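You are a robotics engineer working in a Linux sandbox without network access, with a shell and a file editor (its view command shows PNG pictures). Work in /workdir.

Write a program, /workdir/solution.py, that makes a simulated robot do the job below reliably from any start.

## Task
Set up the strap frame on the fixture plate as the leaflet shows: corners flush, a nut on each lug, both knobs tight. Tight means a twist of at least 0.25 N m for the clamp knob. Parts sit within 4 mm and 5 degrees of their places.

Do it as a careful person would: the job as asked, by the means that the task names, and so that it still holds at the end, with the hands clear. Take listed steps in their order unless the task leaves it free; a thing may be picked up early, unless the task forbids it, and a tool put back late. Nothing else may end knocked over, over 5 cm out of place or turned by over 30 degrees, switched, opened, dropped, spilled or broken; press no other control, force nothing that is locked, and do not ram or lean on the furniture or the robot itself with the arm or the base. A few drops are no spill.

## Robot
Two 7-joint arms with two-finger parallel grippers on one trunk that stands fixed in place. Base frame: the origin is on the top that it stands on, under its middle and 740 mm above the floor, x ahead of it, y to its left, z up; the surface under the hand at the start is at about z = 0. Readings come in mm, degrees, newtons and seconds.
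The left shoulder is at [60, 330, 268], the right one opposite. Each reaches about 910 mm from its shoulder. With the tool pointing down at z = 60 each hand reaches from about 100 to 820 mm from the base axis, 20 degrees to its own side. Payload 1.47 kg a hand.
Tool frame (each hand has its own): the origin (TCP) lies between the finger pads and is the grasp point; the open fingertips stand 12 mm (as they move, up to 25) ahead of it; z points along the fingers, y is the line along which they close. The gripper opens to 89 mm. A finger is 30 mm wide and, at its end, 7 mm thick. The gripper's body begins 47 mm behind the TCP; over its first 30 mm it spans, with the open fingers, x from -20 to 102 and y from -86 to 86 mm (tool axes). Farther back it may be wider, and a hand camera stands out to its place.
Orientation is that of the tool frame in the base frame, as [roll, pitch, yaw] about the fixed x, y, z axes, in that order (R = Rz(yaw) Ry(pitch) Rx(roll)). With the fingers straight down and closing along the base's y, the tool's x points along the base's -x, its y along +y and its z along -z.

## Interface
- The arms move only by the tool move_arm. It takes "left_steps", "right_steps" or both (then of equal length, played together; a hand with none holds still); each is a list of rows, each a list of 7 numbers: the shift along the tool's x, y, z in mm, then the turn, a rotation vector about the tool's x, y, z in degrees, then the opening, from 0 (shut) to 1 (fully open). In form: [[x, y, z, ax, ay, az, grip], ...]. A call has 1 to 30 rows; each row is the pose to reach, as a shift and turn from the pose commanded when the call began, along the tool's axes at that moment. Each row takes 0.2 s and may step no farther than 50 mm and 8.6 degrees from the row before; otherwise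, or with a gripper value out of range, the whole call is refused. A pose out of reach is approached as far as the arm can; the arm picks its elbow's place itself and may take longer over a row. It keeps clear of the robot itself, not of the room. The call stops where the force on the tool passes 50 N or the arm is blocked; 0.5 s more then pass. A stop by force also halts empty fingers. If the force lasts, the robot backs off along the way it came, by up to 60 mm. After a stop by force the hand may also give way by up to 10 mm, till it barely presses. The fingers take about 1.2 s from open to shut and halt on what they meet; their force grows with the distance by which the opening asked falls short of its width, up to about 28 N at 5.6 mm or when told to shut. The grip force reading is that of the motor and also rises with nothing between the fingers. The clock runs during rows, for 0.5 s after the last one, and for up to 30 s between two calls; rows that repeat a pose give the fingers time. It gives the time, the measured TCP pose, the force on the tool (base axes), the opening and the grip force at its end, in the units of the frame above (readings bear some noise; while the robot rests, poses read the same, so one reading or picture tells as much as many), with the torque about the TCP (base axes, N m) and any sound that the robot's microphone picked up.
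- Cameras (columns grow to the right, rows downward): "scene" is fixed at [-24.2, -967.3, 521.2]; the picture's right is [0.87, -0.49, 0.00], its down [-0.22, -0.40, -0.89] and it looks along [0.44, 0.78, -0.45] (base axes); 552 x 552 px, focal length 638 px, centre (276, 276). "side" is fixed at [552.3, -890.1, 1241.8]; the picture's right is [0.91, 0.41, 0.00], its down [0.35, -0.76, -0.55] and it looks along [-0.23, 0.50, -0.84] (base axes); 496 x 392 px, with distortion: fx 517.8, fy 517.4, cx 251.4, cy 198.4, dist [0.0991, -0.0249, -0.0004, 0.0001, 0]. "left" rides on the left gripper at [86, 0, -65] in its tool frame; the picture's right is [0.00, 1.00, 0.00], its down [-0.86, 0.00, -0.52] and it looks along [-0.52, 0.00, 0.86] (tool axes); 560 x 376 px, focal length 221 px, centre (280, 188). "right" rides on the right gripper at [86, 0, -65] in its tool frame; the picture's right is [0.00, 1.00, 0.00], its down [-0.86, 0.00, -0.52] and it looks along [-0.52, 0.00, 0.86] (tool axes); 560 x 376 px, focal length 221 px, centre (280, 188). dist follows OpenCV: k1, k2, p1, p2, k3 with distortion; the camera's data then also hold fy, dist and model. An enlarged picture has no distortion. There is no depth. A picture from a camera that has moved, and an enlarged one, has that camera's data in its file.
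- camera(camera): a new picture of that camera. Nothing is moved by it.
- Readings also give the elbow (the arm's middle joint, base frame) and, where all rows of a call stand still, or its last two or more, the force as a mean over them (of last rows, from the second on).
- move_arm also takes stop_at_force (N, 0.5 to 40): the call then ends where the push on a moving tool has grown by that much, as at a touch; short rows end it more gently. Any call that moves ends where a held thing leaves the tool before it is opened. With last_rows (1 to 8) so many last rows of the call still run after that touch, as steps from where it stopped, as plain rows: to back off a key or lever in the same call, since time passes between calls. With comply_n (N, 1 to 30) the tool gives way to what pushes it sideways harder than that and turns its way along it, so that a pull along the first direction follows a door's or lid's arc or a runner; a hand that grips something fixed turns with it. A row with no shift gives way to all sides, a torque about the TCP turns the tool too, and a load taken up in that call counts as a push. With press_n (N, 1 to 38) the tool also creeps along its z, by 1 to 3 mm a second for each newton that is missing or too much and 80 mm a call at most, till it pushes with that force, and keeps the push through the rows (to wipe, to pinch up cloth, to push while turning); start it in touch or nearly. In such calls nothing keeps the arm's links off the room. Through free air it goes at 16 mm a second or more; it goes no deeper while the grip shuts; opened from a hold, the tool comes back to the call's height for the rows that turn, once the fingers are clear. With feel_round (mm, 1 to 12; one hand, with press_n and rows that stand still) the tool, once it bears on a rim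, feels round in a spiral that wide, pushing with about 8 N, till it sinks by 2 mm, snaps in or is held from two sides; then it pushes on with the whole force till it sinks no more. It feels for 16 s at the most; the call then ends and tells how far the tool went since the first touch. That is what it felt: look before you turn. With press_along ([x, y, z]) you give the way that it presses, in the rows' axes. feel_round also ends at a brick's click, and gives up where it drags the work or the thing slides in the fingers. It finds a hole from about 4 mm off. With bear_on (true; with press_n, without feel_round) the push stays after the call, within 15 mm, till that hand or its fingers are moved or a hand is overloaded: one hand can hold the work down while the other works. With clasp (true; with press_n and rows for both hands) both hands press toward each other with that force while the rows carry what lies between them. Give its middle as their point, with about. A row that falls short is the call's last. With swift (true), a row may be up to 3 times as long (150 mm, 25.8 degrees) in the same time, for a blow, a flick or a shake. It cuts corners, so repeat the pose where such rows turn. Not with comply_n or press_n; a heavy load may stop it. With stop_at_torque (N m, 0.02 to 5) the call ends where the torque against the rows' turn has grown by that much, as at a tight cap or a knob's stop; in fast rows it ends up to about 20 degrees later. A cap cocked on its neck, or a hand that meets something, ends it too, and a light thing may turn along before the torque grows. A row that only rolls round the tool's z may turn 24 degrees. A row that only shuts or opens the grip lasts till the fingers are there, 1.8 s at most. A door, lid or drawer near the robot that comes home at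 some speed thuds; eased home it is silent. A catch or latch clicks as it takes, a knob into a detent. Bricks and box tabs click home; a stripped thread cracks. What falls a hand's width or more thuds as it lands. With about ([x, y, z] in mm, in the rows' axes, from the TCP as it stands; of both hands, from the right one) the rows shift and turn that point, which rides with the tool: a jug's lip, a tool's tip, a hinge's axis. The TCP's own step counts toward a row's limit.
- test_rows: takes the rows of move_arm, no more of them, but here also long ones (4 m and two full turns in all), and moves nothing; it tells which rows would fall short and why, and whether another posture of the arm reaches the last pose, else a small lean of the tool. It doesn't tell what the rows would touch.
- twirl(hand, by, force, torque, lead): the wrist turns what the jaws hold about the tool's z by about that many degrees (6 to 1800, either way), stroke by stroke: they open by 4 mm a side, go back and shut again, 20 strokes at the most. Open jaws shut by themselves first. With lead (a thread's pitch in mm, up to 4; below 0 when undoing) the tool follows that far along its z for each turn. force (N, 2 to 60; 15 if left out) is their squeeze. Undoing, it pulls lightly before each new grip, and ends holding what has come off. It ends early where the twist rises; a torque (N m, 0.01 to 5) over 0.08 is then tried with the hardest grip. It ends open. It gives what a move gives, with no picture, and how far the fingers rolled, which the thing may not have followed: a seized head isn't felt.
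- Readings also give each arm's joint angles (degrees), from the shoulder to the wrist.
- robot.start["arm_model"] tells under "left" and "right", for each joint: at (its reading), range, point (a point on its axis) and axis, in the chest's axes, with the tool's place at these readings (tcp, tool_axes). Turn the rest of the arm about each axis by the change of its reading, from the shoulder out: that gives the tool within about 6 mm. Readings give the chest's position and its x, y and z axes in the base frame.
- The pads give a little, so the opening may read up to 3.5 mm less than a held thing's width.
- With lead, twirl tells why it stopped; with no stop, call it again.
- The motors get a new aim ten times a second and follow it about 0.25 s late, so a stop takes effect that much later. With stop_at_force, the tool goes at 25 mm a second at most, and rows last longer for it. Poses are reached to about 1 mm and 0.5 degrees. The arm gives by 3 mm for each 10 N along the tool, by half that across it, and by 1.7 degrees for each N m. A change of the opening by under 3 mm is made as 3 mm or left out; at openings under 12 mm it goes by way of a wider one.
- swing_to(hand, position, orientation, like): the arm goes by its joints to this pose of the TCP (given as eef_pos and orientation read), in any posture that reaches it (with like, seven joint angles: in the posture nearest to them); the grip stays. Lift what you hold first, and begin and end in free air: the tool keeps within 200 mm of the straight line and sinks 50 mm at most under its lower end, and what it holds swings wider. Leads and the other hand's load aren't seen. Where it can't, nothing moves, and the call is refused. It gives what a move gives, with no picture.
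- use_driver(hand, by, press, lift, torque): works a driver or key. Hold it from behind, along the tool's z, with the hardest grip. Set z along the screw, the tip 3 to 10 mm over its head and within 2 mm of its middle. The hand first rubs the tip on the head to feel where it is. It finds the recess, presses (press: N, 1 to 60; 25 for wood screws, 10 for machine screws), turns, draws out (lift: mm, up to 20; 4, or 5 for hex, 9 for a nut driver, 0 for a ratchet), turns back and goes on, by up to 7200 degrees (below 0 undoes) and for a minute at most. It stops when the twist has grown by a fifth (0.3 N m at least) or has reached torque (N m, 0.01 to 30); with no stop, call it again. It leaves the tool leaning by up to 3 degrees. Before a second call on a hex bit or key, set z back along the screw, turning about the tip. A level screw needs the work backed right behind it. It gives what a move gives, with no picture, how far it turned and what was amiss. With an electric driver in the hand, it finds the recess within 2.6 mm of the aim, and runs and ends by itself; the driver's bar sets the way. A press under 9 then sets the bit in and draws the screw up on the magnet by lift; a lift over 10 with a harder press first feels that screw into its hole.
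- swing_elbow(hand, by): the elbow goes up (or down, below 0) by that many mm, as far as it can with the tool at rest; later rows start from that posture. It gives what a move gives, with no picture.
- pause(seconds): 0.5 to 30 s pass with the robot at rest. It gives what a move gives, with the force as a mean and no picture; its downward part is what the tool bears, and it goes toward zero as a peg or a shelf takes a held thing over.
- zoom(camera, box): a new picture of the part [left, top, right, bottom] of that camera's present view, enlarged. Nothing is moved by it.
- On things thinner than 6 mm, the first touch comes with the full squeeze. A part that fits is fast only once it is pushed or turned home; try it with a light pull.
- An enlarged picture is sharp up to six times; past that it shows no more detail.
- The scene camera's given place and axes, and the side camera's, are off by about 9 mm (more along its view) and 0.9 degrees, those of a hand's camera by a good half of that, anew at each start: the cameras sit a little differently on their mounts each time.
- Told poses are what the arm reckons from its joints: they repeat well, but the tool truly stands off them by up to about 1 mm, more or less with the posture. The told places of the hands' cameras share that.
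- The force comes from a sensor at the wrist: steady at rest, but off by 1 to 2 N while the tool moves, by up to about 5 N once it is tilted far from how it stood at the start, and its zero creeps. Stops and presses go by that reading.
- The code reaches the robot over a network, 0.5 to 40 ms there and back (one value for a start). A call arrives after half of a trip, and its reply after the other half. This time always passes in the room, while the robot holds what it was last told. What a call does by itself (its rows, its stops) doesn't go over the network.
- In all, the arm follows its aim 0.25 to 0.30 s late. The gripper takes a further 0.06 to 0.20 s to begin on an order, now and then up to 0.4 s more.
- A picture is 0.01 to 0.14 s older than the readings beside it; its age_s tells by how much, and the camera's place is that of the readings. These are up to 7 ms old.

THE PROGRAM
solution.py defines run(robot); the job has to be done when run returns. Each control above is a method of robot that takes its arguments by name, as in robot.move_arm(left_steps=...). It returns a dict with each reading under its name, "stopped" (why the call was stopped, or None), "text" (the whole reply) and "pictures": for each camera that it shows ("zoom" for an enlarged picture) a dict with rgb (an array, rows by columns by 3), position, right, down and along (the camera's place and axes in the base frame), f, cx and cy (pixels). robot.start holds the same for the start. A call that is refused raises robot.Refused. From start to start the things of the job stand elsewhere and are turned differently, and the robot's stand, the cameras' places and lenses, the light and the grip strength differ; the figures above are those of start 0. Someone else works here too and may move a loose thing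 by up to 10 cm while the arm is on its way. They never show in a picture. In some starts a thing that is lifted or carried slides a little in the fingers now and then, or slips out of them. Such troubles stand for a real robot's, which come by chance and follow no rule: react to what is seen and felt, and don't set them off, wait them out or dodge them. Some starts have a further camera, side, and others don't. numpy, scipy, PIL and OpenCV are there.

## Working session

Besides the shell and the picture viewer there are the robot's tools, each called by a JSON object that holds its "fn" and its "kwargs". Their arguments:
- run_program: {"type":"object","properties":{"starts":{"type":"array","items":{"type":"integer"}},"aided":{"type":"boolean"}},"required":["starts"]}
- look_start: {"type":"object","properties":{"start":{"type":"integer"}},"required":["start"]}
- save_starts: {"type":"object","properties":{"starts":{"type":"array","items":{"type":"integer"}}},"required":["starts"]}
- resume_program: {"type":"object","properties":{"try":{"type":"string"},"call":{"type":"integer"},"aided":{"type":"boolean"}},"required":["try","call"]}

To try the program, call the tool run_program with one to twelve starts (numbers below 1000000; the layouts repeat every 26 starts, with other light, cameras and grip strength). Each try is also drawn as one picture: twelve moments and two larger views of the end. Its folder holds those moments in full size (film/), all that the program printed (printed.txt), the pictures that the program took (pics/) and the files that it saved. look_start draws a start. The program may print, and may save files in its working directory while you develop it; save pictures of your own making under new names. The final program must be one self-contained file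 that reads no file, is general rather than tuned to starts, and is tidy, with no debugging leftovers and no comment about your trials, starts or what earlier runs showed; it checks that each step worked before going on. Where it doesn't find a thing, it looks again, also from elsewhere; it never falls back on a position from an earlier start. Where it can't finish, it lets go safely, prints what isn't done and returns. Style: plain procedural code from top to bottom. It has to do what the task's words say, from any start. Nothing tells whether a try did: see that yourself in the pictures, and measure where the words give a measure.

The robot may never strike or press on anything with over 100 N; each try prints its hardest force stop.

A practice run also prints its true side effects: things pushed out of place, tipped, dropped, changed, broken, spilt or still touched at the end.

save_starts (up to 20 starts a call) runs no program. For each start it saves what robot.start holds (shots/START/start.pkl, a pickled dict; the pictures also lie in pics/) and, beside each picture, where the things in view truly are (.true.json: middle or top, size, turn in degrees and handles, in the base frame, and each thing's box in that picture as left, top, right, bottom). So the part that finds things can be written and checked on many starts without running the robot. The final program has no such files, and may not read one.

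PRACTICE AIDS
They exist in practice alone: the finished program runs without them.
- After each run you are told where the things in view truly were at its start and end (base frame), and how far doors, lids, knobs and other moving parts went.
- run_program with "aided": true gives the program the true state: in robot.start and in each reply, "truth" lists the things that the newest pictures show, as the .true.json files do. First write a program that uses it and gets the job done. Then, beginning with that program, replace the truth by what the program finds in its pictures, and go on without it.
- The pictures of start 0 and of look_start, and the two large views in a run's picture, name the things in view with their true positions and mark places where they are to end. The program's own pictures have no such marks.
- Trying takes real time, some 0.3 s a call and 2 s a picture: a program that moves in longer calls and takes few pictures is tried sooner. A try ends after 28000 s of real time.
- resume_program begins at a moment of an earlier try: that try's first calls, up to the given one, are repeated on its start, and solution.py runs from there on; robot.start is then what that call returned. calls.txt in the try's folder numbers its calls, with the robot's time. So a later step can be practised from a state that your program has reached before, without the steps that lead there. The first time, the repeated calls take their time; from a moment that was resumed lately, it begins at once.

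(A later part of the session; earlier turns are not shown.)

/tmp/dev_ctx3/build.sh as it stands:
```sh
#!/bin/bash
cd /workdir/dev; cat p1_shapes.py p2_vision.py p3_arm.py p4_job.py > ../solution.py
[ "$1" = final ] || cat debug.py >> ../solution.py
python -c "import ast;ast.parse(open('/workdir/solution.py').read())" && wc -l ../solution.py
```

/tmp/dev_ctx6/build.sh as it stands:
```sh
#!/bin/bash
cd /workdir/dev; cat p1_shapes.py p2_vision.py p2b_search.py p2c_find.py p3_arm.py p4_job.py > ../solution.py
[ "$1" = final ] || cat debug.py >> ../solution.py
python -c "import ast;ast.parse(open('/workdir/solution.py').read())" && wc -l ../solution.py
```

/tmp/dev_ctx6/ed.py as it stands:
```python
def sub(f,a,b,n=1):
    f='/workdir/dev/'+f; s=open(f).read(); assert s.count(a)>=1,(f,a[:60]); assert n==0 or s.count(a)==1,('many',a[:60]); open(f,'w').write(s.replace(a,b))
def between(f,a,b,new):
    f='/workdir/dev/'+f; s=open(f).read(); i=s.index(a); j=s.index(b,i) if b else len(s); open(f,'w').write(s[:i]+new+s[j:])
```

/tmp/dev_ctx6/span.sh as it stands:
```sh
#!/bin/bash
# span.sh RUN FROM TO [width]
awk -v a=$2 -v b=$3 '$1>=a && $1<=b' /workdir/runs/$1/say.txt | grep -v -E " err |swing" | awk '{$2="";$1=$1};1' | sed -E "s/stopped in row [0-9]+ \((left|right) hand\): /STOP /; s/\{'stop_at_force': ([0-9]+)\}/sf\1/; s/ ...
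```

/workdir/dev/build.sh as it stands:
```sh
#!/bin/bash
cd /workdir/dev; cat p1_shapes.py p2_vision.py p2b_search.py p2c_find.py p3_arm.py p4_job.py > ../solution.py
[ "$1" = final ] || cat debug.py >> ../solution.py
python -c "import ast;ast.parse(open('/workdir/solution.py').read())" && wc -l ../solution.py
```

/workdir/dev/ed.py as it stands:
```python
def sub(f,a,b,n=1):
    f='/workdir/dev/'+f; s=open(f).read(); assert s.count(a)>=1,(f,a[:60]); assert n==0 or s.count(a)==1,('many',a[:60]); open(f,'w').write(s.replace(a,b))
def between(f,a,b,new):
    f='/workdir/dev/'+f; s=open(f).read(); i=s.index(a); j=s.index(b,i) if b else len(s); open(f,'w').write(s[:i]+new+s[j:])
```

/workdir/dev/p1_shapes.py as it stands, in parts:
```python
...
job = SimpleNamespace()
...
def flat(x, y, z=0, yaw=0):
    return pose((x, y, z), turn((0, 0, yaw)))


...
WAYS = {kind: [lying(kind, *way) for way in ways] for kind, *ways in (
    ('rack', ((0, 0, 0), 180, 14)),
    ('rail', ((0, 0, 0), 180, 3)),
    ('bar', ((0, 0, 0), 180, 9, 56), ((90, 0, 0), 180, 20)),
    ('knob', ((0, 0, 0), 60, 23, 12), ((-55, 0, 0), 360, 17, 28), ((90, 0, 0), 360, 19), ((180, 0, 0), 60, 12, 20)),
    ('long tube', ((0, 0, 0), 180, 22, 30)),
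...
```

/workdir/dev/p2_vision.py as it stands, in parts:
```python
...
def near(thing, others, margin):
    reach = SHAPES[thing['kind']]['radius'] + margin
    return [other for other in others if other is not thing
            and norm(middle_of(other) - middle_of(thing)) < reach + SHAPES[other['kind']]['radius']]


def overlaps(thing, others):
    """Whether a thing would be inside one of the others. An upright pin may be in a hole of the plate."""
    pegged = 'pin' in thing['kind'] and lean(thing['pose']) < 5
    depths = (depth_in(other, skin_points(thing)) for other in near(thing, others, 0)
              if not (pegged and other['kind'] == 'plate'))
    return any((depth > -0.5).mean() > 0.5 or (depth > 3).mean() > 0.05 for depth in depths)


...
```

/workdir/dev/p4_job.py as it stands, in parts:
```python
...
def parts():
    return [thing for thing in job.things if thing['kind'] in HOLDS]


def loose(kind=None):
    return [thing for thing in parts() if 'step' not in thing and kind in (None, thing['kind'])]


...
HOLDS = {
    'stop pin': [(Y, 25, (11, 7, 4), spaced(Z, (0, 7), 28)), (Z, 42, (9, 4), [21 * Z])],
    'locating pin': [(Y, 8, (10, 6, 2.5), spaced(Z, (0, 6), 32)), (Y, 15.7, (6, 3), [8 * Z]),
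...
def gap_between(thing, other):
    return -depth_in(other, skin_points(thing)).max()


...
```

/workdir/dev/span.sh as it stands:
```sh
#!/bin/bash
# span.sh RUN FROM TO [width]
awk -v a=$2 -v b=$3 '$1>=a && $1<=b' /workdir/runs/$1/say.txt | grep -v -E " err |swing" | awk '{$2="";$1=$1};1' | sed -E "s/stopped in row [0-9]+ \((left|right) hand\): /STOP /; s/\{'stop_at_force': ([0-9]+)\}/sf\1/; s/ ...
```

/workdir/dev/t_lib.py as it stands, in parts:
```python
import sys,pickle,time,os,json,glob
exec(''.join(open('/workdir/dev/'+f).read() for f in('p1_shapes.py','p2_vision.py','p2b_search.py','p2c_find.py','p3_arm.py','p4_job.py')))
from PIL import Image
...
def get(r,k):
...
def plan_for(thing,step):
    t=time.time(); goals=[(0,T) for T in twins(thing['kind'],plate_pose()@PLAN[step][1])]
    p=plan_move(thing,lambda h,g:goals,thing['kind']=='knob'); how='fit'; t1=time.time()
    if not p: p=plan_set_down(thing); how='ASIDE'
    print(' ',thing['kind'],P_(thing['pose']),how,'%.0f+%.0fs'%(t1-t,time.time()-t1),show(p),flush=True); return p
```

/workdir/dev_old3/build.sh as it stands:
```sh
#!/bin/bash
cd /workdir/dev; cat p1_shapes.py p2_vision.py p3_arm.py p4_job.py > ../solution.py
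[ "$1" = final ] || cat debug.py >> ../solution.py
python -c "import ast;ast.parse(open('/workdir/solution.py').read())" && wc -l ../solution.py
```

```bash
cd /workdir && grep -E "STEP|TROUBLE|NO ROUTE|REFUSED|test_rows|misfit|review|find |low path|plate_seen|TEXT" runs/025_start62/say.txt | cut -c1-150 | awk '{$2="";print}' | head -150; dev/span.sh 025_start62 112 135 150
```

```text
105  STEP 0 stop pin [75. 75.] 4
127  low path 16 z 110..120
132  fit 8 plate_seen plate share 0.94 d [-0.3 0.2 -0. ] [-0.1 -0.1 -0. ]
140  fit 13 plate_seen plate share 0.92 d [-0.2 -0.1 -0.2] [-0.1 -0.1 -0. ]
141  misfit stop pin 0.79 [ 0.4 -0.1 0.6] 0.0
141  STEP 1 stop pin [ 75. -75.] 15
152  low path 18 z 109..109
157  fit 19 plate_seen plate share 0.90 d [ 0.3 -0.1 -0.4] [-0. -0.1 0. ]
163  TEXT ["left joints allow a turn about the tool's z of: [180.0, -210.0]", 'the left tool went since the first touch: [-1.0, 1.3, -0.9]',
166  fit 24 plate_seen plate share 0.89 d [-1. 0.3 -0.2] [-0. -0.1 0. ]
167  misfit stop pin 0.69 [0.5 0.2 0.8] 0.0
167  STEP 2 stop pin [-75. 75.] 26
187  low path 24 z 109..127
194  fit 30 plate_seen plate share 0.85 d [-0.2 -0.2 0.4] [-0. -0.1 -0. ]
202  fit 35 plate_seen plate share 0.84 d [-0.3 -0.8 -0.9] [-0.2 -0.1 -0. ]
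203  misfit stop pin 0.73 [-0. 0.4 1. ] 0.0
203  STEP 3 stop pin [-75. -75.] 37
241  find 38 4v r63 NEW stop pin 0.72 [455.7 75.2 12.5|y-0.7 L90.0];
252  low path 22 z 94..94
263  STEP 3 stop pin [-75. -75.] 46
292  find 47 4v r63 NEW stop pin 0.76 [310.8 532.0 12.5|y60.3 L90.0];
303  low path 40 z 103..117
310  fit 51 plate_seen plate share 0.84 d [ 0.1 -0. -0.3] [-0. -0.1 -0. ]
318  fit 56 plate_seen plate share 0.83 d [ 0.5 0.6 -0.6] [ 0.1 0. -0.1]
319  misfit stop pin 0.95 [-0.5 -0.7 1.3] 0.0
319  STEP 4 locating pin [ 25. 125.] 58
337  low path 15 z 114..128
342  fit 62 plate_seen plate share 0.94 d [0.4 0.2 1. ] [ 0.1 -0. -0.1]
351  TEXT ["right joints allow a turn about the tool's z of: [180.0, -200.0]", 'the right tool went since the first touch: [0.4, 0.7, -2.5]',
354  fit 67 plate_seen plate share 0.93 d [-0.6 -0.5 -0.2] [-0.1 -0.1 -0. ]
355  misfit locating pin 0.80 [0.4 0.8 1.6] 0.0
355  STEP 5 locating pin [ -25. -125.] 69
366  low path 14 z 115..115
371  fit 73 plate_seen plate share 0.94 d [-0.1 -0.9 -0.3] [-0.1 -0.1 -0.2]
375  TROUBLE the locating pin has slipped out of the fingers
405  find 78 4v r195 NEW locating pin 0.70 [306.8 53.6 3.9|y-1.3 L0.0];
443  find 79 4v r240 NEW
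443  STEP 5 locating pin [ -25. -125.] 80
472  find 81 4v r65 NEW locating pin 0.55 [306.7 54.6 3.9|y1.1 L0.0];
476  fit 82 plate_seen plate share 0.90 d [-0.1 0. -0.5] [-0.1 -0.1 0. ]
486  fit 86 plate_seen plate share 0.91 d [ 0. 0. -0.6] [-0. -0. 0.]
487  misfit locating pin 0.79 [ 0.3 -0. 1. ] 0.0
487  STEP 6 long tube [50. 0.] 88
498  TROUBLE the long tube has slipped out of the fingers
528  find 92 4v r275 NEW long tube 0.62 [454.4 369.7 0.0|y-203.4 L0.0];
557  find 93 4v r240 NEW
557  STEP 6 long tube [50. 0.] 94
568  low path 17 z 110..110
573  fit 98 plate_seen plate share 0.87 d [-0.2 0.1 0.1] [-0.1 0.1 -0.1]
583  fit 103 plate_seen plate share 0.84 d [ 0.5 -0.2 -0.2] [-0. -0.1 0. ]
584  misfit long tube 0.77 [0.1 0.9 0. ] 0.3
584  STEP 7 long tube [-50. 0.] 106
595  low path 32 z 110..128
602  fit 110 plate_seen plate share 0.88 d [ 1.3 0.6 -1.5] [ 0.1 -0.1 0.1]
612  fit 115 plate_seen plate share 0.77 d [ 0.1 0.1 -0.4] [-0. -0.1 0. ]
613  misfit long tube 0.77 [2.1 1. 0. ] 0.3
613  STEP 7 long tube [-50. 0.] 118
626  fit 119 plate_seen plate share 0.92 d [ 0. -0. 0.3] [-0. -0.1 0. ]
641  fit 123 plate_seen plate share 0.92 d [-0.2 -0.5 -0.1] [-0. -0. -0.]
642  misfit long tube 0.77 [1.3 0.7 0. ] 0.1
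642  STEP 7 long tube [-50. 0.] 126
646  fit 127 plate_seen plate share 0.91 d [0. 0.1 0.4] [ 0. -0.1 0. ]
658  fit 131 plate_seen plate share 0.92 d [-0.3 -0.1 0.2] [-0. -0.1 0. ]
659  misfit long tube 0.79 [1. 0.4 0. ] 0.1
659  STEP 8 short tube [ 0. 91.2] 134
677  low path 10 z 105..105
682  fit 138 plate_seen plate share 0.87 d [-0.1 0.4 0.1] [-0. -0.1 0. ]
695  fit 143 plate_seen plate share 0.86 d [ 0.7 -0.1 -0.1] [-0.2 -0.1 0.1]
696  misfit short tube 0.83 [ 0.2 -0.9 0. ] 0.0
696  STEP 9 short tube [ 0. -91.2] 146
707  low path 13 z 105..114
710  TROUBLE the short tube has slipped out of the fingers
740  find 150 4v r210 NEW short tube 0.63 [471.2 141.7 0.0|y-185.3 L0.0];
769  find 151 4v r240 NEW
769  STEP 9 short tube [ 0. -91.2] 152
780  low path 10 z 106..106
785  fit 156 plate_seen plate share 0.91 d [-0.3 0. -0.2] [-0.1 -0.1 0. ]
794  fit 161 plate_seen plate share 0.88 d [-0.2 0.3 -0.3] [-0.1 -0.1 0. ]
795  misfit short tube 0.86 [ 0.1 -0.8 -0. ] 0.2
795  STEP 10 lug [ 25. 125.] 164
806  low path 31 z 91..109
813  fit 168 plate_seen plate share 0.89 d [-0.1 0. -0.1] [-0. 0. -0.]
823  fit 173 plate_seen plate share 0.87 d [-0. 0.3 -0.4] [ 0. -0. 0.]
824  misfit lug 0.93 [ 0.8 -0.7 -0.2] 0.1
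824  STEP 11 lug [ -25. -125.] 175
842  low path 15 z 91..96
847  fit 179 plate_seen plate share 0.87 d [-0.1 -0.2 0.1] [-0. -0. -0.1]
858  fit 184 plate_seen plate share 0.89 d [-0.2 0.1 -0. ] [-0. -0. 0.]
859  misfit lug 0.88 [-0.1 0.5 -0.3] 0.2
859  STEP 12 nut [ 25. 125.] 186
870  low path 30 z 93..101
877  fit 190 plate_seen plate share 0.93 d [-0. -0.1 0.1] [-0. -0. -0.1]
885  fit 195 plate_seen plate share 0.91 d [ 0.5 -0.1 0.8] [-0. -0. -0.]
886  misfit nut 0.56 [ 0.2 -0. 0.3] 0.1
886  STEP 13 nut [ -25. -125.] 199
910  low path 19 z 93..101
915  fit 203 plate_seen plate share 0.91 d [ 0.3 0.1 -0.2] [ 0. -0. 0.]
923  fit 208 plate_seen plate share 0.90 d [ 0.6 -0.1 -0.3] [-0. -0. 0.1]
924  misfit nut 0.71 [-0. 0.3 1.7] 0.1
953  find 212 4v r240 NEW
953  STEP 14 bar [ 0. 50.] 213
964  low path 18 z 99..117
969  fit 217 plate_seen plate share 0.87 d [0.1 0.1 0.2] [-0.1 -0.1 -0. ]
977  fit 222 plate_seen plate share 0.85 d [-0.1 0.5 0.2] [ 0. -0.1 -0. ]
978  misfit bar 0.86 [ 0.2 -0.9 -0.8] 0.0
978  STEP 15 bar [ 0. -50.] 224
989  NO ROUTE low left [337.9 129.6 120.6|y-180.0 L24.0]
996  fit 228 plate_seen plate share 0.90 d [-0.6 0.1 -0.1] [-0.1 0. 0.1]
1004  fit 233 plate_seen plate share 0.88 d [-0.5 0.3 -0.3] [-0.1 -0. 0.1]
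1005  misfit bar 0.90 [-0.1 -0.2 -0.7] 0.2
1005  STEP 16 washer [ 0. 50.] 235
1023  low path 27 z 91..116
1030  fit 239 plate_seen plate share 0.91 d [-0.5 0.1 0.3] [-0. -0. 0.]
1041  fit 244 plate_seen plate share 0.89 d [-0.1 -0.1 0.2] [-0. -0. -0.]
1042  misfit washer 0.79 [-0.3 0.5 0.8] 0.0
1042  STEP 17 washer [ 0. -50.] 246
1053  low path 26 z 91..114
1060  fit 250 plate_seen plate share 0.89 d [-0.6 -0.1 0.4] [-0. -0.1 0. ]
1071  fit 255 plate_seen plate share 0.90 d [-0.1 -0.4 -0.6] [-0. -0.1 -0. ]
1072  misfit washer 0.77 [-0.2 1. 1.4] 0.0
1110  find 257 4v r240 NEW
1110  STEP 18 knob [ 0. 50.] 258
1121  low path 16 z 102..125
1126  fit 262 plate_seen plate share 0.88 d [ 0.2 0.5 -0.2] [-0.1 -0.1 0. ]
1132  TEXT ['fingers rolled: 1110.0', 'strokes: 7'] [-0.03, 0.1, -0.01] [71.5, -36.3, -55.8, 160.4, -39.7, 49.9, -175.3]
1133  TEXT ['fingers rolled: 850.0', 'strokes: 7', 'stopped: the twist at the wrist rose to the torque asked for'] [-0.01, 0.11, -0.02] [61.9,
1136  fit 267 plate_seen plate share 0.90 d [-0.5 0.3 -0.1] [ 0. -0. 0.]
1137  misfit knob 0.70 [-0.3 -0.2 0.8] 0.0
1137  STEP 19 knob [ 0. -50.] 271
1148  low path 22 z 102..125
1155  fit 275 plate_seen plate share 0.90 d [-0. 0.3 -0.3] [-0. -0. 0.]
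1161  TEXT ['fingers rolled: 1110.0', 'strokes: 7'] [-0.02, 0.17, -0.02] [100.1, -29.7, -65.1, 151.6, -37.6, 48.6, -175.4]
1162  TEXT ['fingers rolled: 849.0', 'strokes: 7', 'stopped: the twist at the wrist rose to the torque asked for'] [0.05, 0.14, -0.02] [88.1,
1165  fit 280 plate_seen plate share 0.90 d [-0.6 0. 0.4] [ 0. -0.1 0. ]
1166  misfit knob 0.68 [-0.4 -0. 0.6] 0.0
1197  review nut 0.73 [ 0.2 -0. -0.6] 2.9
1197  find 284 4v r240 NEW
120  move_ l [141.6 15. 150.2] F [0.1 0.5 0.2] w 44.8 0.1 t160
121  fit 5 sight stop pin share 0.81 d [-0. 0.7 0. ] [ 0. 0. -12.3]
121  fit 6 sight stop pin share 0.81 d [0. 0. 0.] [ 0. 0. -5.8]
122  move_ l [141.8 15.5 72.1] F [0.1 0.2 0.5] w 44.8 0.1 t166 sf8
123  fit 7 sight stop pin share 0.76 d [-0.1 -0.1 0. ] [ 0. 0. -0.]
124  move_ l [141.8 15.6 72. ] F [0. 0.4 0.4] w 38.8 0.0 t168
125  move_ l [142. 14.9 42.5] F [0. 0.3 0.2] w 38.8 0.1 t171 sf4
126  move_ l [142. 14.9 42.6] F [0.1 0.4 0.2] w 24.8 25.6 t172
127  move_ l [141.4 15.6 92.4] F [-0.1 0.4 -1.1] w 24.8 26.2 t173
127  low path 16 z 110..120
128  move_ l [141.4 15.3 110. ] F [ 0. 0.2 -1.4] w 24.8 26.0 t174
130  move_ l [406.4 252.7 109.6] F [-0.2 0.2 -1.1] w 24.8 25.9 t178
132  fit 8 plate_seen plate share 0.94 d [-0.3 0.2 -0. ] [-0.1 -0.1 -0. ]
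133  fit 9 check_hold stop pin share 0.88 d [ 0.3 -0.4 0.3] [-0. -0.1 0. ]
133  fit 10 check_hold stop pin share 0.88 d [-0. -0. 0.] [-0. -0.1 -0. ]
134  move_ l [406.6 254.7 82.9] F [ 0.1 0.2 -1.2] w 24.8 26.0 t180
135  fit 11 check_hold stop pin share 0.92 d [-0.2 0.1 -0. ] [ 0. -0. 0.]
135  fit 12 check_hold stop pin share 0.92 d [ 0. 0. -0.] [ 0. -0. 0.]
```

```bash
cd /workdir && for r in runs/02[345]_*; do echo $r $(grep -c "since the first touch" $r/say.txt); done; grep -h "fingers rolled" runs/024_*/say.txt | grep -o "\[[^][]*\]$" | awk 'NR%2==0'; dev/span.sh 025_start62 366 378 190;  dev/span.sh 025_start62 155 165 190; dev/span.sh 025_start62 342 352 190
```

```text
runs/023_start26 2
runs/023_start31 1
runs/023_start33 0
runs/023_start37 0
runs/023_start38 1
runs/023_start54 1
runs/024_start53 0
runs/024_start55 0
runs/024_start56 1
runs/024_start58 0
runs/024_start60 3
runs/024_start61 0
runs/024_start62 1
runs/025_start62 2
[49.7, 10.8, 12.1, 127.8, -3.7, 41.9, 154.7]
[32.1, 1.4, 25.4, 139.3, 0.2, 39.1, -152.4]
[30.6, 1.8, 27.0, 139.7, -0.8, 38.2, 34.6]
[13.7, -5.4, 30.4, 146.9, 4.7, 37.7, 156.0]
[-23.0, -27.6, 56.4, 156.1, 33.3, 45.8, 175.4]
[8.2, -17.7, 23.7, 158.6, 12.0, 38.0, 20.0]
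[73.7, 38.0, -12.3, 86.5, 8.9, 56.6, 169.1]
[93.7, 26.2, -37.5, 111.1, 20.6, 49.5, 175.3]
[64.8, 21.7, -5.8, 111.7, 3.3, 47.1, 23.0]
[40.7, 7.6, 12.5, 132.2, -3.0, 39.3, 154.8]
[13.8, 18.1, 43.7, 123.2, -18.0, 44.9, -151.7]
[23.7, 16.2, 33.1, 123.7, -13.1, 43.6, -40.1]
[73.8, 38.0, -12.4, 86.6, 8.8, 56.4, 169.1]
[94.8, 26.2, -38.7, 111.7, 21.5, 48.9, 175.4]
[67.0, 21.8, -7.9, 111.8, 3.2, 46.8, 24.7]
[83.1, -29.0, -58.1, 157.1, -34.6, 45.6, -175.7]
[36.8, -6.5, 6.2, 148.2, 0.2, 38.1, -152.3]
[21.3, -6.6, 21.9, 148.4, 3.0, 37.6, 30.9]
366  move_ r [134.3 63.2 96.8] F [ 0. -0.2 -0.6] w 8.0 25.5 t482
366  low path 14 z 115..115
367  move_ r [134. 63.1 114.8] F [ 0.1 -0.2 -0.4] w 8.0 25.9 t483
369  move_ r [306.5 53.2 114.1] F [ 0.1 -0.5 -0.4] w 8.0 25.4 t486
371  fit 73 plate_seen plate share 0.94 d [-0.1 -0.9 -0.3] [-0.1 -0.1 -0.2]
372  fit 74 check_hold locating pin share 0.76 d [ 0.1 1.3 -0.3] [ 0.3 0.1 -0. ]
372  fit 75 check_hold locating pin share 0.77 d [-0.9 -0.1 0.8] [ 0. 1.2 -0. ]
373  move_ r [304.7 53.4 86.1] F [ 0.2 -0.3 0.2] w 8.0 26.1 t487
374  fit 76 check_hold locating pin share 0.77 d [ 0.4 -0.2 -0.2] [ 0.1 0.1 -0. ]
374  fit 77 check_hold locating pin share 0.77 d [-0.4 -0. 0.4] [ 0. 0.5 -0. ]
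375  move_ r [305.9 55.1 76.2] F [-0.3 -0.8 7.7] w 0.0 20.2 t490 sf6 STOP touch
375  TROUBLE the locating pin has slipped out of the fingers
376  move_ r [304.8 52.9 114.2] F [ 0.2 -0.2 -0.2] w 0.0 21.0 t491 STOP the held thing left the tool; the commanded pose is now the measured one
377  move_ r [304.9 53. 114.2] F [ 0.2 -0.1 -0.1] w 0.0 21.0 t492
155  move_ l [406.9 105.3 109.3] F [-0.2 0. -0.8] w 24.8 25.8 t211
157  fit 19 plate_seen plate share 0.90 d [ 0.3 -0.1 -0.4] [-0. -0.1 0. ]
158  fit 20 check_hold stop pin share 0.80 d [ 0.8 -0.6 0. ] [-0.3 -0. -0. ]
158  fit 21 check_hold stop pin share 0.80 d [ 0. 0. -0.] [-0.1 -0. -0. ]
159  move_ l [406.2 104.5 81.1] F [ 0.1 0.3 -0.5] w 24.8 26.2 t212
160  fit 22 check_hold stop pin share 0.84 d [-0.3 0.3 0.3] [-0.3 -0.1 0. ]
160  fit 23 check_hold stop pin share 0.85 d [-0. 0. 0.] [-0.1 -0.1 -0. ]
161  move_ l [406. 104.1 64.3] F [ 0. 0.6 -0.9] w 24.8 25.6 t214 sf6
162  move_ l [406.8 104.3 57.8] F [-0.3 0.7 -1.4] w 24.8 25.5 t216 sf7 STOP touch
163  move_ l [405.7 105.4 47.5] F [-0.1 0. 0.7] w 24.8 25.9 t224 {'press_n': 14, 'feel_round': 4, 'press_along': [-0.0036742574660925758, 0.009716805826744022, 0.9999460403024739]} STOP it s
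163  TEXT ["left joints allow a turn about the tool's z of: [180.0, -210.0]", 'the left tool went since the first touch: [-1.0, 1.3, -0.9]', 'STOP it sank and bears again, or is held from tw
164  move_ l [405.7 105.4 47.4] F [-0.1 0.2 0.4] w 38.8 0.1 t225
165  move_ l [405. 108. 150.6] F [-0.7 0.2 0.4] w 38.8 0.0 t227
342  fit 62 plate_seen plate share 0.94 d [0.4 0.2 1. ] [ 0.1 -0. -0.1]
343  fit 63 check_hold locating pin share 0.88 d [0.1 0.3 1. ] [ 0.1 -0.2 -0. ]
343  fit 64 check_hold locating pin share 0.88 d [ 0. 0. -0.] [ 0. -0.2 0. ]
344  move_ r [357.5 303.5 88.6] F [ 0.3 -0.3 0. ] w 8.0 26.5 t441
345  fit 65 check_hold locating pin share 0.71 d [-0.3 0.8 -0.2] [0.3 0.1 0. ]
345  fit 66 check_hold locating pin share 0.66 d [-2. -0.1 3.3] [ 0. -1. -0.]
346  move_ r [356.4 304.1 70. ] F [0.6 0.3 0.3] w 8.0 25.7 t443 sf6
347  move_ r [356.3 305.2 70.8] F [ 0.4 -0.1 0.3] w 8.0 26.2 t444 sf6
348  move_ r [357. 304.4 71.3] F [ 0.5 -0.2 0. ] w 8.0 26.0 t445 sf6
349  move_ r [356.8 304.4 70.9] F [ 0.4 -0.2 -0.1] w 8.0 26.1 t446 sf6
350  move_ r [356. 304.5 62.7] F [-0.2 -0.7 -0.4] w 8.0 25.8 t447 sf7 STOP touch
351  move_ r [356.6 305.3 48.3] F [-0.5 -0.4 0.6] w 8.0 25.8 t461 {'press_n': 14, 'feel_round': 4, 'press_along': [-0.003544325216645798, -0.005739932264031296, 0.9999772452092915]} STOP it 
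351  TEXT ["right joints allow a turn about the tool's z of: [180.0, -200.0]", 'the right tool went since the first touch: [0.4, 0.7, -2.5]', 'STOP it sank and bears again, or is held from t
352  move_ r [356.7 305.3 48.2] F [0.1 0.2 0.2] w 21.6 0.0 t463
```

```bash
cd /workdir && PYTHONPATH=$PYTHONPATH:/workdir/dev python - <<'E'
from ed import *
sub('p4_job.py',"(Z, 42, (9, 4), [21 * Z])],","(Z, 42, (9, 4), [21 * Z]), (Y, 15.4, (6, 3), [4 * Z])],")
E
cat > /tmp/g.py <<'E'
exec(open('/workdir/dev/t_lib.py').read())
get('024_start62','stock'); get('024_start62',203)
th=[t for t in loose('stop pin') if abs(t['pose'][0,3]-462)<5][0]
plan_for(th,1)
# pins lying against the plate, rack and rail at random angles
rng=np.random.default_rng(1)
get('024_start62','stock'); job.mishaps=[]; job.refused=[]
kind=sys.argv[1]; way=WAYS[kind][1]
for k in range(int(sys.argv[2])):
    target=[t for t in job.things if t['kind'] in('plate','rack','rail')][rng.choice([0,0,0,1,2])]
    a=rng.uniform(0,2*np.pi); u=np.array([np.cos(a),np.sin(a),0]); yaw=rng.uniform(0,360); c=target['pose'][:3,3]*(1,1,0)
    for d in np.arange(260,0,-1.):
        th=dict(kind=kind,pose=flat(*(c+d*u),yaw)@way.pose,sure=.8)
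        if min(gap_between(th,o) for o in job.things if o['kind'] in('plate','plate fittings','rack','rail'))<0.7: break
    if overlaps(th,job.things) or any(gap_between(th,o)<0 for o in near(th,parts(),5)): continue
    job.things.append(th); plan_for(th,1 if kind=='stop pin' else 4); job.things.pop()
E
OMP_NUM_THREADS=1 timeout 550 python /tmp/g.py "stop pin" 40 | cut -c1-170
```

```text
  stop pin [462.6 110.1 12.0|y-238.4 L90.3] ASIDE 1+11s left cost 6.3 w15 pick [465 106 31|y-239 L0u] -> [510.0 346.0 12.5|y-90.0 L90.0] tool [510 351 32|y-90 L0d] open 2
  stop pin [458.4 120.1 12.5|y-247.7 L90.0] ASIDE 1+36s left cost 6.0 w42 pick [462 144 28|y-158 L0u] -> [309.5 531.8 12.5|y60.0 L90.0] tool [330 544 28|y-210 L0d] open 5
  stop pin [480.1 -243.4 12.5|y-212.7 L90.0] fit 4+0s right cost 8.5 w25 pick [445 -221 33|y-33 L30d] -> [406.9 104.1 6.0|y-45.0 L0.0] tool [422 89 47|y-45 L60u] open 39/
  stop pin [188.4 136.0 12.5|y9.9 L90.0] ASIDE 2+2s right cost 14.2 w25 pick [220 148 36|y-170 L28d] -> [146.6 165.9 0.5|y30.0 L5.0] tool [165 177 35|y30 L61u] open 39/39
  stop pin [233.9 -200.0 12.5|y-241.3 L90.0] ASIDE 1+1s right cost 15.1 w25 pick [212 -172 35|y-61 L28d] -> [146.6 165.9 0.5|y30.0 L5.0] tool [164 176 38|y30 L61u] open 3
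  stop pin [325.4 -250.1 12.5|y-250.8 L90.0] fit 4+0s right cost 12.6 w25 pick [308 -219 36|y-71 L33d] -> [406.9 104.1 6.0|y-45.0 L0.0] tool [424 87 41|y-45 L60u] open 39
  stop pin [473.0 305.9 12.5|y-214.9 L90.0] ASIDE 1+13s left cost 7.0 w15 pick [477 303 32|y-215 L0d] -> [350.0 614.0 12.5|y90.0 L90.0] tool [350 609 32|y90 L0d] open 22/
  stop pin [385.1 329.6 12.5|y-265.6 L90.0] ASIDE 1+1s left cost 13.5 w25 pick [383 353 35|y-86 L30d] -> [550.0 556.8 0.5|y90.0 L5.0] tool [550 578 26|y90 L55u] open 32/3
  stop pin [319.4 350.0 12.5|y-185.3 L90.0] ASIDE 1+12s left cost 11.0 w15 pick [323 356 35|y-185 L16u] -> [350.0 614.0 12.5|y90.0 L90.0] tool [350 611 36|y90 L6u] open 2
  stop pin [221.4 128.2 12.5|y-260.3 L90.0] ASIDE 1+29s right cost 5.5 w42 pick [209 147 28|y10 L0d] -> [509.5 -243.2 12.5|y-30.0 L90.0] tool [512 -220 28|y-30 L0d] open 
  stop pin [469.3 303.0 12.5|y-135.5 L90.0] ASIDE 2+2s left cost 15.4 w25 pick [453 279 35|y-136 L50u] -> [320.9 551.6 0.5|y-120.0 L5.0] tool [331 569 31|y-120 L37d] open
  stop pin [196.5 -92.7 12.5|y22.4 L90.0] ASIDE 2+20s left cost 6.6 w15 pick [192 -95 32|y-158 L0d] -> [505.0 261.0 12.5|y90.0 L90.0] tool [505 266 32|y90 L0d] open 29/29
  stop pin [464.8 37.3 12.5|y-146.5 L90.0] ASIDE 1+25s left cost 4.1 w42 pick [447 26 28|y-237 L0d] -> [505.0 261.0 12.5|y-151.1 L90.0] tool [505 240 28|y-180 L0u] open 5
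  stop pin [218.8 192.4 12.5|y-88.9 L90.0] ASIDE 1+26s right cost 5.0 w42 pick [214 171 28|y-179 L0d] -> [509.5 -243.2 12.5|y-30.0 L90.0] tool [524 -228 28|y-30 L0d] open
  stop pin [321.3 -249.9 12.5|y68.9 L90.0] ASIDE 4+4s right cost 10.0 w25 pick [332 -224 37|y-111 L30d] -> [525.0 -70.0 0.0|y90.0 L0.0] tool [525 -46 28|y90 L60u] open 39
  stop pin [436.9 42.9 12.5|y-49.9 L90.0] fit 4+0s left cost 6.9 w25 pick [462 13 31|y-230 L30d] -> [406.9 104.1 6.0|y-105.0 L0.0] tool [402 86 45|y-105 L60u] open 39/39 
  stop pin [200.0 -101.0 12.5|y-37.9 L90.0] ASIDE 3+3s left cost 12.7 w25 pick [218 -123 36|y-218 L33d] -> [150.0 -215.0 0.0|y0.0 L0.0] tool [174 -215 28|y0 L60u] open 32
  stop pin [228.5 254.3 12.5|y-147.8 L90.0] ASIDE 2+19s right cost 6.6 w25 pick [202 231 33|y-148 L15d] -> [509.5 -243.2 12.5|y60.0 L90.0] tool [527 -213 34|y60 L0d] open
  stop pin [342.6 -222.2 12.5|y-29.1 L90.0] fit 3+0s right cost 8.3 w25 pick [378 -242 35|y-209 L36d] -> [406.9 104.1 6.0|y-120.0 L0.0] tool [396 85 46|y-120 L54u] open 3
  stop pin [334.9 393.9 12.5|y-83.3 L90.0] fit 2+0s right cost 13.0 w25 pick [346 352 35|y-83 L50u] -> [406.9 104.1 6.0|y-195.0 L0.0] tool [429 98 49|y-195 L42d] open 39/
  stop pin [225.1 275.1 12.5|y-246.0 L90.0] ASIDE 1+12s None
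  stop pin [467.9 290.4 12.5|y-132.1 L90.0] ASIDE 1+1s right cost 15.7 w25 pick [453 265 35|y-132 L50u] -> [526.6 -70.9 0.5|y-210.0 L5.0] tool [544 -81 31|y-210 L37d] ope
  stop pin [221.1 306.4 12.5|y-98.9 L90.0] ASIDE 1+21s right cost 7.9 w42 pick [213 286 29|y-189 L15d] -> [506.8 -59.5 12.5|y-30.0 L90.0] tool [520 -78 28|y-120 L0d] open
```

```bash
cd /workdir && echo "list(range(4,20))" > dev/drops.txt && dev/build.sh
```

```text
2124 ../solution.py
```

{"fn": "run_program", "kwargs": {"starts": [79,82,85,89]}}

```text
start 79: the program ran to its end; ended at 4353 s after 3850 calls; force stops 0; side effects: none; picture: runs/026_start79/film.png
truly, at the start (base frame, mm): stop pin middle [498.0, -217.0, 21.0], turned -63.0 degrees; stop pin middle [461.0, -63.0, 21.0], turned 127.0 degrees; stop pin middle [218.0, -167.0, 21.0], turned -52.0 degrees; stop pin middle [413.0, -461.0, 21.0], turned -54.0 degrees; locating pin middle [216.0, -437.0, 24.0], turned 120.0 degrees; strap lug middle [361.0, -202.0, 18.0], turned -90.0 degrees; weld nut middle [386.0, -148.0, 5.0], turned -168.0 degrees; long frame tube middle [156.0, 233.0, 13.0], turned -172.0 degrees; short frame tube middle [451.0, 126.0, 13.0], turned -103.0 degrees; clamp bar middle [470.0, 426.0, 5.0], turned -56.0 degrees; thick washer middle [361.0, -322.0, 18.0], turned -90.0 degrees; locating pin middle [98.0, -151.0, 24.0], turned 178.0 degrees; strap lug middle [361.0, -264.0, 18.0], turned -90.0 degrees; weld nut middle [449.0, -181.0, 5.0], turned -116.0 degrees; long frame tube middle [222.0, 456.0, 13.0], turned 47.0 degrees; short frame tube middle [442.0, 215.0, 13.0], turned -22.0 degrees
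truly, at the end (base frame, mm): stop pin middle [356.0, -45.0, 27.0], turned -34.0 degrees; stop pin middle [356.0, 105.0, 27.0], turned 100.0 degrees; stop pin middle [206.0, -45.0, 27.0], turned -57.0 degrees; stop pin middle [206.0, 105.0, 27.0], turned 34.0 degrees; locating pin middle [306.0, 155.0, 28.0], turned -146.0 degrees; strap lug middle [309.0, -147.0, 7.0], turned -99.0 degrees; weld nut middle [386.0, -148.0, 5.0], turned -168.0 degrees; long frame tube middle [332.0, 30.0, 31.0], turned 90.0 degrees; short frame tube middle [281.0, 120.0, 31.0], turned -90.0 degrees; clamp bar middle [470.0, 426.0, 5.0], turned -56.0 degrees; thick washer middle [361.0, -322.0, 18.0], turned -90.0 degrees; locating pin middle [256.0, -95.0, 28.0], turned -124.0 degrees; strap lug middle [307.0, 155.0, 21.0], turned -90.0 degrees; weld nut middle [449.0, -181.0, 5.0], turned -116.0 degrees; long frame tube middle [231.0, 30.0, 31.0], turned -90.0 degrees; short frame tube middle [280.0, -61.0, 31.0], turned 90.0 degrees
Trying again: the locating pin has slipped out of the fingers.
Trying again: the locating pin has slipped out of the fingers.
Trying again: the long tube has slipped out of the fingers.
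Trying again: the long tube is not where it was.
Trying again: the long tube has slipped out of the fingers.
Trying again: the short tube has slipped out of the fingers.
Trying again: the short tube does not go into its place.
Trying again: the short tube has slipped out of the fingers.
Trying again: the lug has slipped out of the fingers.
Trying again: there is no way to grip the lug.
Trying again: there is no way to grip the lug.
Trying again: there is no way to grip the lug.
Trying again: there is no way to grip the lug.
Trying again: there is no way to grip the lug.
Trying again: there is no way to grip the lug.
Trying again: there is no way to grip the lug.
Trying again: there is no way to grip the lug.
Trying again: there is no way to grip the lug.
Trying again: there is no way to grip the lug.
Trying again: there is no way to grip the lug.
Trying again: there is no way to grip the lug.
Trying again: there is no way to grip the lug.
Trying again: there is no way to grip the lug.
Trying again: there is no way to grip the lug.
dev limit

start 82: the program ran to its end; ended at 4155 s after 3260 calls; force stops 0; side effects: none; picture: runs/026_start82/film.png
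truly, at the start (base frame, mm): stop pin middle [196.0, -153.0, 21.0], turned -138.0 degrees; stop pin middle [276.0, -256.0, 21.0], turned 94.0 degrees; stop pin middle [303.0, -314.0, 21.0], turned -65.0 degrees; stop pin middle [161.0, 113.0, 21.0], turned -100.0 degrees; locating pin middle [561.0, -196.0, 24.0], turned -167.0 degrees; strap lug middle [411.0, -52.0, 18.0], turned -90.0 degrees; weld nut middle [576.0, -49.0, 5.0], turned -68.0 degrees; long frame tube middle [166.0, 491.0, 13.0], turned 128.0 degrees; short frame tube middle [473.0, 556.0, 13.0], turned 85.0 degrees; clamp bar middle [410.0, 484.0, 5.0], turned 77.0 degrees; thick washer middle [411.0, -172.0, 18.0], turned -90.0 degrees; locating pin middle [191.0, -212.0, 24.0], turned 116.0 degrees; strap lug middle [411.0, -114.0, 18.0], turned -90.0 degrees; weld nut middle [355.0, -3.0, 5.0], turned 115.0 degrees; long frame tube middle [272.0, 470.0, 13.0], turned -92.0 degrees; short frame tube middle [381.0, 682.0, 13.0], turned -10.0 degrees
truly, at the end (base frame, mm): 
Trying again: the locating pin has slipped out of the fingers.
Trying again: the locating pin has slipped out of the fingers.
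Trying again: the long tube has slipped out of the fingers.
Trying again: the long tube has slipped out of the fingers.
Trying again: the short tube has slipped out of the fingers.
Trying again: the short tube has slipped out of the fingers.
Trying again: the lug has slipped out of the fingers.
Trying again: the lug has slipped out of the fingers.
Trying again: the lug has slipped out of the fingers.
Trying again: the nut has slipped out of the fingers.
Trying again: the nut has slipped out of the fingers.
Trying again: the nut has slipped out of the fingers.
Trying again: the nut has slipped out of the fingers.
Trying again: the bar has slipped out of the fingers.
Trying again: the bar has slipped out of the fingers.
Trying again: the washer has slipped out of the fingers.
Trying again: the washer has slipped out of the fingers.
Trying again: the knob has slipped out of the fingers.
Trying again: the knob has slipped out of the fingers.
The frame is set up and both knobs are tight.

start 85: the program ran to its end; ended at 3825 s after 3083 calls; force stops 0; side effects: none; picture: runs/026_start85/film.png
truly, at the start (base frame, mm): stop pin middle [162.0, 26.0, 21.0], turned -7.0 degrees; stop pin middle [503.0, -361.0, 21.0], turned 163.0 degrees; stop pin middle [351.0, -496.0, 21.0], turned 22.0 degrees; stop pin middle [165.0, -443.0, 21.0], turned -50.0 degrees; locating pin middle [250.0, -439.0, 24.0], turned -58.0 degrees; strap lug middle [411.0, -252.0, 18.0], turned -90.0 degrees; weld nut middle [488.0, -248.0, 5.0], turned -77.0 degrees; long frame tube middle [168.0, 340.0, 13.0], turned 95.0 degrees; short frame tube middle [389.0, 246.0, 13.0], turned 149.0 degrees; clamp bar middle [489.0, 147.0, 5.0], turned -86.0 degrees; thick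 washer middle [411.0, -372.0, 18.0], turned -90.0 degrees; locating pin middle [195.0, -286.0, 24.0], turned 16.0 degrees; strap lug middle [411.0, -314.0, 18.0], turned -90.0 degrees; weld nut middle [467.0, -111.0, 5.0], turned 5.0 degrees; long frame tube middle [235.0, 173.0, 13.0], turned -170.0 degrees; short frame tube middle [449.0, 441.0, 13.0], turned -85.0 degrees
truly, at the end (base frame, mm): 
Trying again: the stop pin is not where it was.
Trying again: the locating pin has slipped out of the fingers.
Trying again: the long tube has slipped out of the fingers.
Trying again: the left arm does not reach there.
Trying again: the left arm does not reach there.
Trying again: the right arm does not reach there.
Trying again: the right arm does not reach there.
Trying again: the long tube has slipped out of the fingers.
Trying again: the short tube has slipped out of the fingers.
Trying again: the short tube has slipped out of the fingers.
Trying again: the lug has slipped out of the fingers.
Trying again: the lug has slipped out of the fingers.
Trying again: the lug has slipped out of the fingers.
Trying again: the nut has slipped out of the fingers.
Trying again: the nut has slipped out of the fingers.
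Trying again: the bar has slipped out of the fingers.
Trying again: there is no way to grip the short tube.
Stopped: no locating pin is to be found.
Not in place: locating pin, long tube, long tube, short tube, short tube, lug, nut, bar, bar, washer, washer, knob, knob.

start 89: the program ran to its end; ended at 2869 s after 2543 calls; force stops 1, the hardest at 50 N; side effects: none; picture: runs/026_start89/film.png
truly, at the start (base frame, mm): stop pin middle [216.0, -370.0, 21.0], turned 132.0 degrees; stop pin middle [437.0, -426.0, 21.0], turned -166.0 degrees; stop pin middle [585.0, -186.0, 21.0], turned 81.0 degrees; stop pin middle [39.0, -111.0, 21.0], turned 25.0 degrees; locating pin middle [215.0, -120.0, 24.0], turned -125.0 degrees; strap lug middle [410.0, -151.0, 18.0], turned -90.0 degrees; weld nut middle [527.0, 76.0, 5.0], turned -77.0 degrees; long frame tube middle [169.0, 141.0, 13.0], turned -99.0 degrees; short frame tube middle [238.0, 480.0, 13.0], turned 177.0 degrees; clamp bar middle [597.0, 412.0, 5.0], turned -166.0 degrees; thick washer middle [411.0, -272.0, 18.0], turned -90.0 degrees; locating pin middle [520.0, -345.0, 24.0], turned 93.0 degrees; strap lug middle [411.0, -214.0, 18.0], turned -90.0 degrees; weld nut middle [476.0, 71.0, 5.0], turned -160.0 degrees; long frame tube middle [368.0, 410.0, 13.0], turned -93.0 degrees; short frame tube middle [240.0, 300.0, 13.0], turned 37.0 degrees
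truly, at the end (base frame, mm): stop pin middle [406.0, 5.0, 27.0], turned -166.0 degrees; stop pin middle [256.0, 155.0, 27.0], turned -78.0 degrees; stop pin middle [256.0, 5.0, 27.0], turned 66.0 degrees; stop pin middle [406.0, 155.0, 27.0], turned 34.0 degrees; locating pin middle [503.0, 430.0, 24.0], turned -124.0 degrees; strap lug middle [410.0, -151.0, 18.0], turned -90.0 degrees; weld nut middle [527.0, 76.0, 5.0], turned -77.0 degrees; long frame tube middle [480.0, 526.0, 13.0], turned 30.0 degrees; short frame tube middle [135.0, -60.0, 13.0], turned 0.0 degrees; clamp bar middle [597.0, 412.0, 5.0], turned -166.0 degrees; thick washer middle [411.0, -272.0, 18.0], turned -90.0 degrees; locating pin middle [306.0, -45.0, 28.0], turned 162.0 degrees; strap lug middle [411.0, -214.0, 18.0], turned -90.0 degrees; weld nut middle [476.0, 71.0, 5.0], turned -160.0 degrees; long frame tube middle [281.0, 79.0, 31.0], turned 90.0 degrees; short frame tube middle [370.0, 243.0, 26.0], turned 175.0 degrees
Trying again: the stop pin is not where it was.
Trying again: the locating pin has slipped out of the fingers.
Trying again: the locating pin has slipped out of the fingers.
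Trying again: the long tube has slipped out of the fingers.
Trying again: the long tube has slipped out of the fingers.
Trying again: the short tube has slipped out of the fingers.
Trying again: the long tube does not go into its place.
Trying again: the long tube does not go into its place.
Trying again: there is no way to grip the short tube.
Trying again: there is no way to grip the short tube.
Trying again: there is no way to grip the short tube.
Trying again: there is no way to grip the short tube.
Trying again: there is no way to grip the short tube.
Trying again: there is no way to grip the short tube.
Trying again: there is no way to grip the short tube.
Trying again: there is no way to grip the short tube.
Trying again: there is no way to grip the short tube.
Trying again: there is no way to grip the short tube.
Trying again: there is no way to grip the short tube.
Trying again: there is no way to grip the short tube.
Trying again: there is no way to grip the short tube.
Stopped: there is no way to grip the short tube.
Not in place: locating pin, long tube, short tube, short tube, lug, lug, nut, nut, bar, bar, washer, washer, knob, knob.
```

```bash
cd /workdir && mv dev/drops.txt dev/drops.off && dev/build.sh
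ev(){ grep -E "ASIDE|DROP |TROUBLE|NO ROUTE|REFUSED|test_rows|find |stock|Trace|Error" runs/$1/say.txt | awk '{$2="";print}' | sed 's/\.[0-9]\([] |]\)/\1/g' | grep -v "NEW$" | cut -c1-${2:-220}; }; ev 026_start79 | head -60
```

```text
2124 ../solution.py
105  stock 3 rack 0.93 [241 -271 0|y-0 L0]; rail 0.44 [361 -281 0|y0 L0]; bar 0.98 [327 295 0|y-186 L0]; bar 0.98 [471 425 0|y34 L0]; knob 0.85 [94 -220 0|y7 L0]; knob 0.81 [445 -312 0|y32 L0]; long tube 0.73 [222 455 -0
233  DROP locating pin [193 -24 113|y-208 L6] plate xy [-88 -53 95]
235  TROUBLE the locating pin has slipped out of the fingers
265  find 52 4v r195 NEW locating pin 0.76 [157 -41 11|y-180 L80];
351  find 66 3v r65 NEW locating pin 0.81 [157 -41 11|y-180 L80];
351  ASIDE locating pin [157 -41 11|y-180 L80]
404  find 75 3v r65 NEW locating pin 0.82 [120 -113 11|y89 L80];
404  ASIDE locating pin [120 -113 11|y89 L80]
466  find 83 4v r65 NEW locating pin 0.86 [450 8 0|y2 L0];
488  DROP locating pin [263 -79 114|y-239 L0] plate xy [ -18 -108 96]
490  TROUBLE the locating pin has slipped out of the fingers
520  find 87 4v r195 NEW locating pin 0.73 [311 -51 29|y34 L80];
578  find 90 4v r65 NEW locating pin 0.82 [312 -50 29|y34 L80];
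578  ASIDE locating pin [312 -50 29|y34 L80]
629  find 99 4v r65 NEW locating pin 0.83 [365 472 11|y30 L80];
629  ASIDE locating pin [365 472 11|y30 L80]
680  find 108 4v r65 NEW locating pin 0.88 [510 331 0|y0 L0];
720  DROP long tube [300 64 129|y-246 L30] plate xy [ 18 35 111]
722  TROUBLE the long tube has slipped out of the fingers
751  find 123 4v r275 NEW long tube 0.70 [312 93 18|y-39 L0];
809  find 126 4v r145 NEW long tube 0.72 [311 93 18|y-39 L0];
882  TROUBLE the long tube is not where it was
912  find 158 4v r275 NEW long tube 0.70 [255 537 0|y46 L0];
943  find 159 4v r240 NEW stop pin 0.75 [298 -27 30|y-262 L90]; GONE stop pin[356 -45 6|y-0 L0] SHIFTED stop pin 0.61 [361 109 8|y-8 L0];
972  find 161 4v r63 NEW stop pin 0.63 [361 109 8|y-9 L0];
972  ASIDE stop pin [298 -27 30|y-262 L90]
1001  find 162 4v r63 NEW stop pin 0.77 [298 -27 30|y-262 L90];
1001  ASIDE stop pin [298 -27 30|y-262 L90]
1080  find 182 4v r63 NEW stop pin 0.82 [506 306 12|y-240 L90];
1124  DROP long tube [310 282 109|y-214 L0] plate xy [ 28 253 91]
1126  TROUBLE the long tube has slipped out of the fingers
1156  find 197 4v r275 NEW long tube 0.71 [323 354 0|y-200 L0];
1309  stock 212 rack 0.93 [241 -271 0|y-0 L0]; rail 0.44 [361 -281 0|y0 L0]; bar 0.98 [327 295 0|y-186 L0]; bar 0.95 [471 425 0|y34 L0]; knob 0.89 [95 -221 0|y7 L0]; knob 0.88 [445 -312 0|y32 L0]; long tube 0.82 [232 27 
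1338  find 213 4v r145 NEW long tube 0.70 [232 27 18|y89 L0];
1379  DROP short tube [280 178 107|y-170 L0] plate xy [ -1 149 89]
1381  TROUBLE the short tube has slipped out of the fingers
1411  find 225 4v r210 NEW short tube 0.75 [196 365 0|y-153 L0];
1488  TROUBLE the short tube does not go into its place
1594  DROP short tube [280 -31 123|y-178 L0] plate xy [ -1 -60 105]
1596  TROUBLE the short tube has slipped out of the fingers
1625  find 263 4v r210 NEW short tube 0.71 [157 -18 10|y44 L16]; stop pin 0.80 [296 8 30|y-229 L89]; stop pin 0.54 [442 141 11|y64 L89]; short tube 0.81 [275 158 18|y-63 L0]; GONE stop pin[356 104 6|y-0 L0] GONE stop pin
1683  find 266 4v r63 NEW stop pin 0.75 [296 8 30|y-229 L89];
1683  ASIDE long tube [243 33 18|y-262 L2]
1705  ASIDE short tube [275 158 18|y-63 L0]
1736  find 273 4v r80 NEW short tube 0.73 [275 158 18|y-63 L0];
1736  ASIDE short tube [275 158 18|y-63 L0]
1769  ASIDE stop pin [296 8 30|y-229 L89]
1824  find 288 4v r63 NEW stop pin 0.91 [450 -88 0|y0 L0];
1891  find 300 4v r63 NEW stop pin 0.79 [463 186 12|y-115 L90];
2088  find 368 3v r80 NEW short tube 0.66 [158 -18 10|y44 L17];
2135  DROP lug [310 -106 106|y-108 L0] plate xy [ 28 -135 88]
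2137  TROUBLE the lug has slipped out of the fingers
2167  find 384 4v r205 NEW lug 0.67 [309 -149 0|y-187 L0];
2259  find 398 4v r75 NEW lug 0.90 [309 -148 4|y-188 L8];
2259  ASIDE lug [309 -148 4|y-188 L8]
2259  TROUBLE there is no way to grip the lug
2288  find 401 4v r205 NEW lug 0.89 [309 -148 4|y-189 L8];
2346  find 404 4v r75 NEW lug 0.90 [309 -148 4|y-188 L8];
2346  ASIDE lug [309 -148 4|y-188 L8]
2346  TROUBLE there is no way to grip the lug
```

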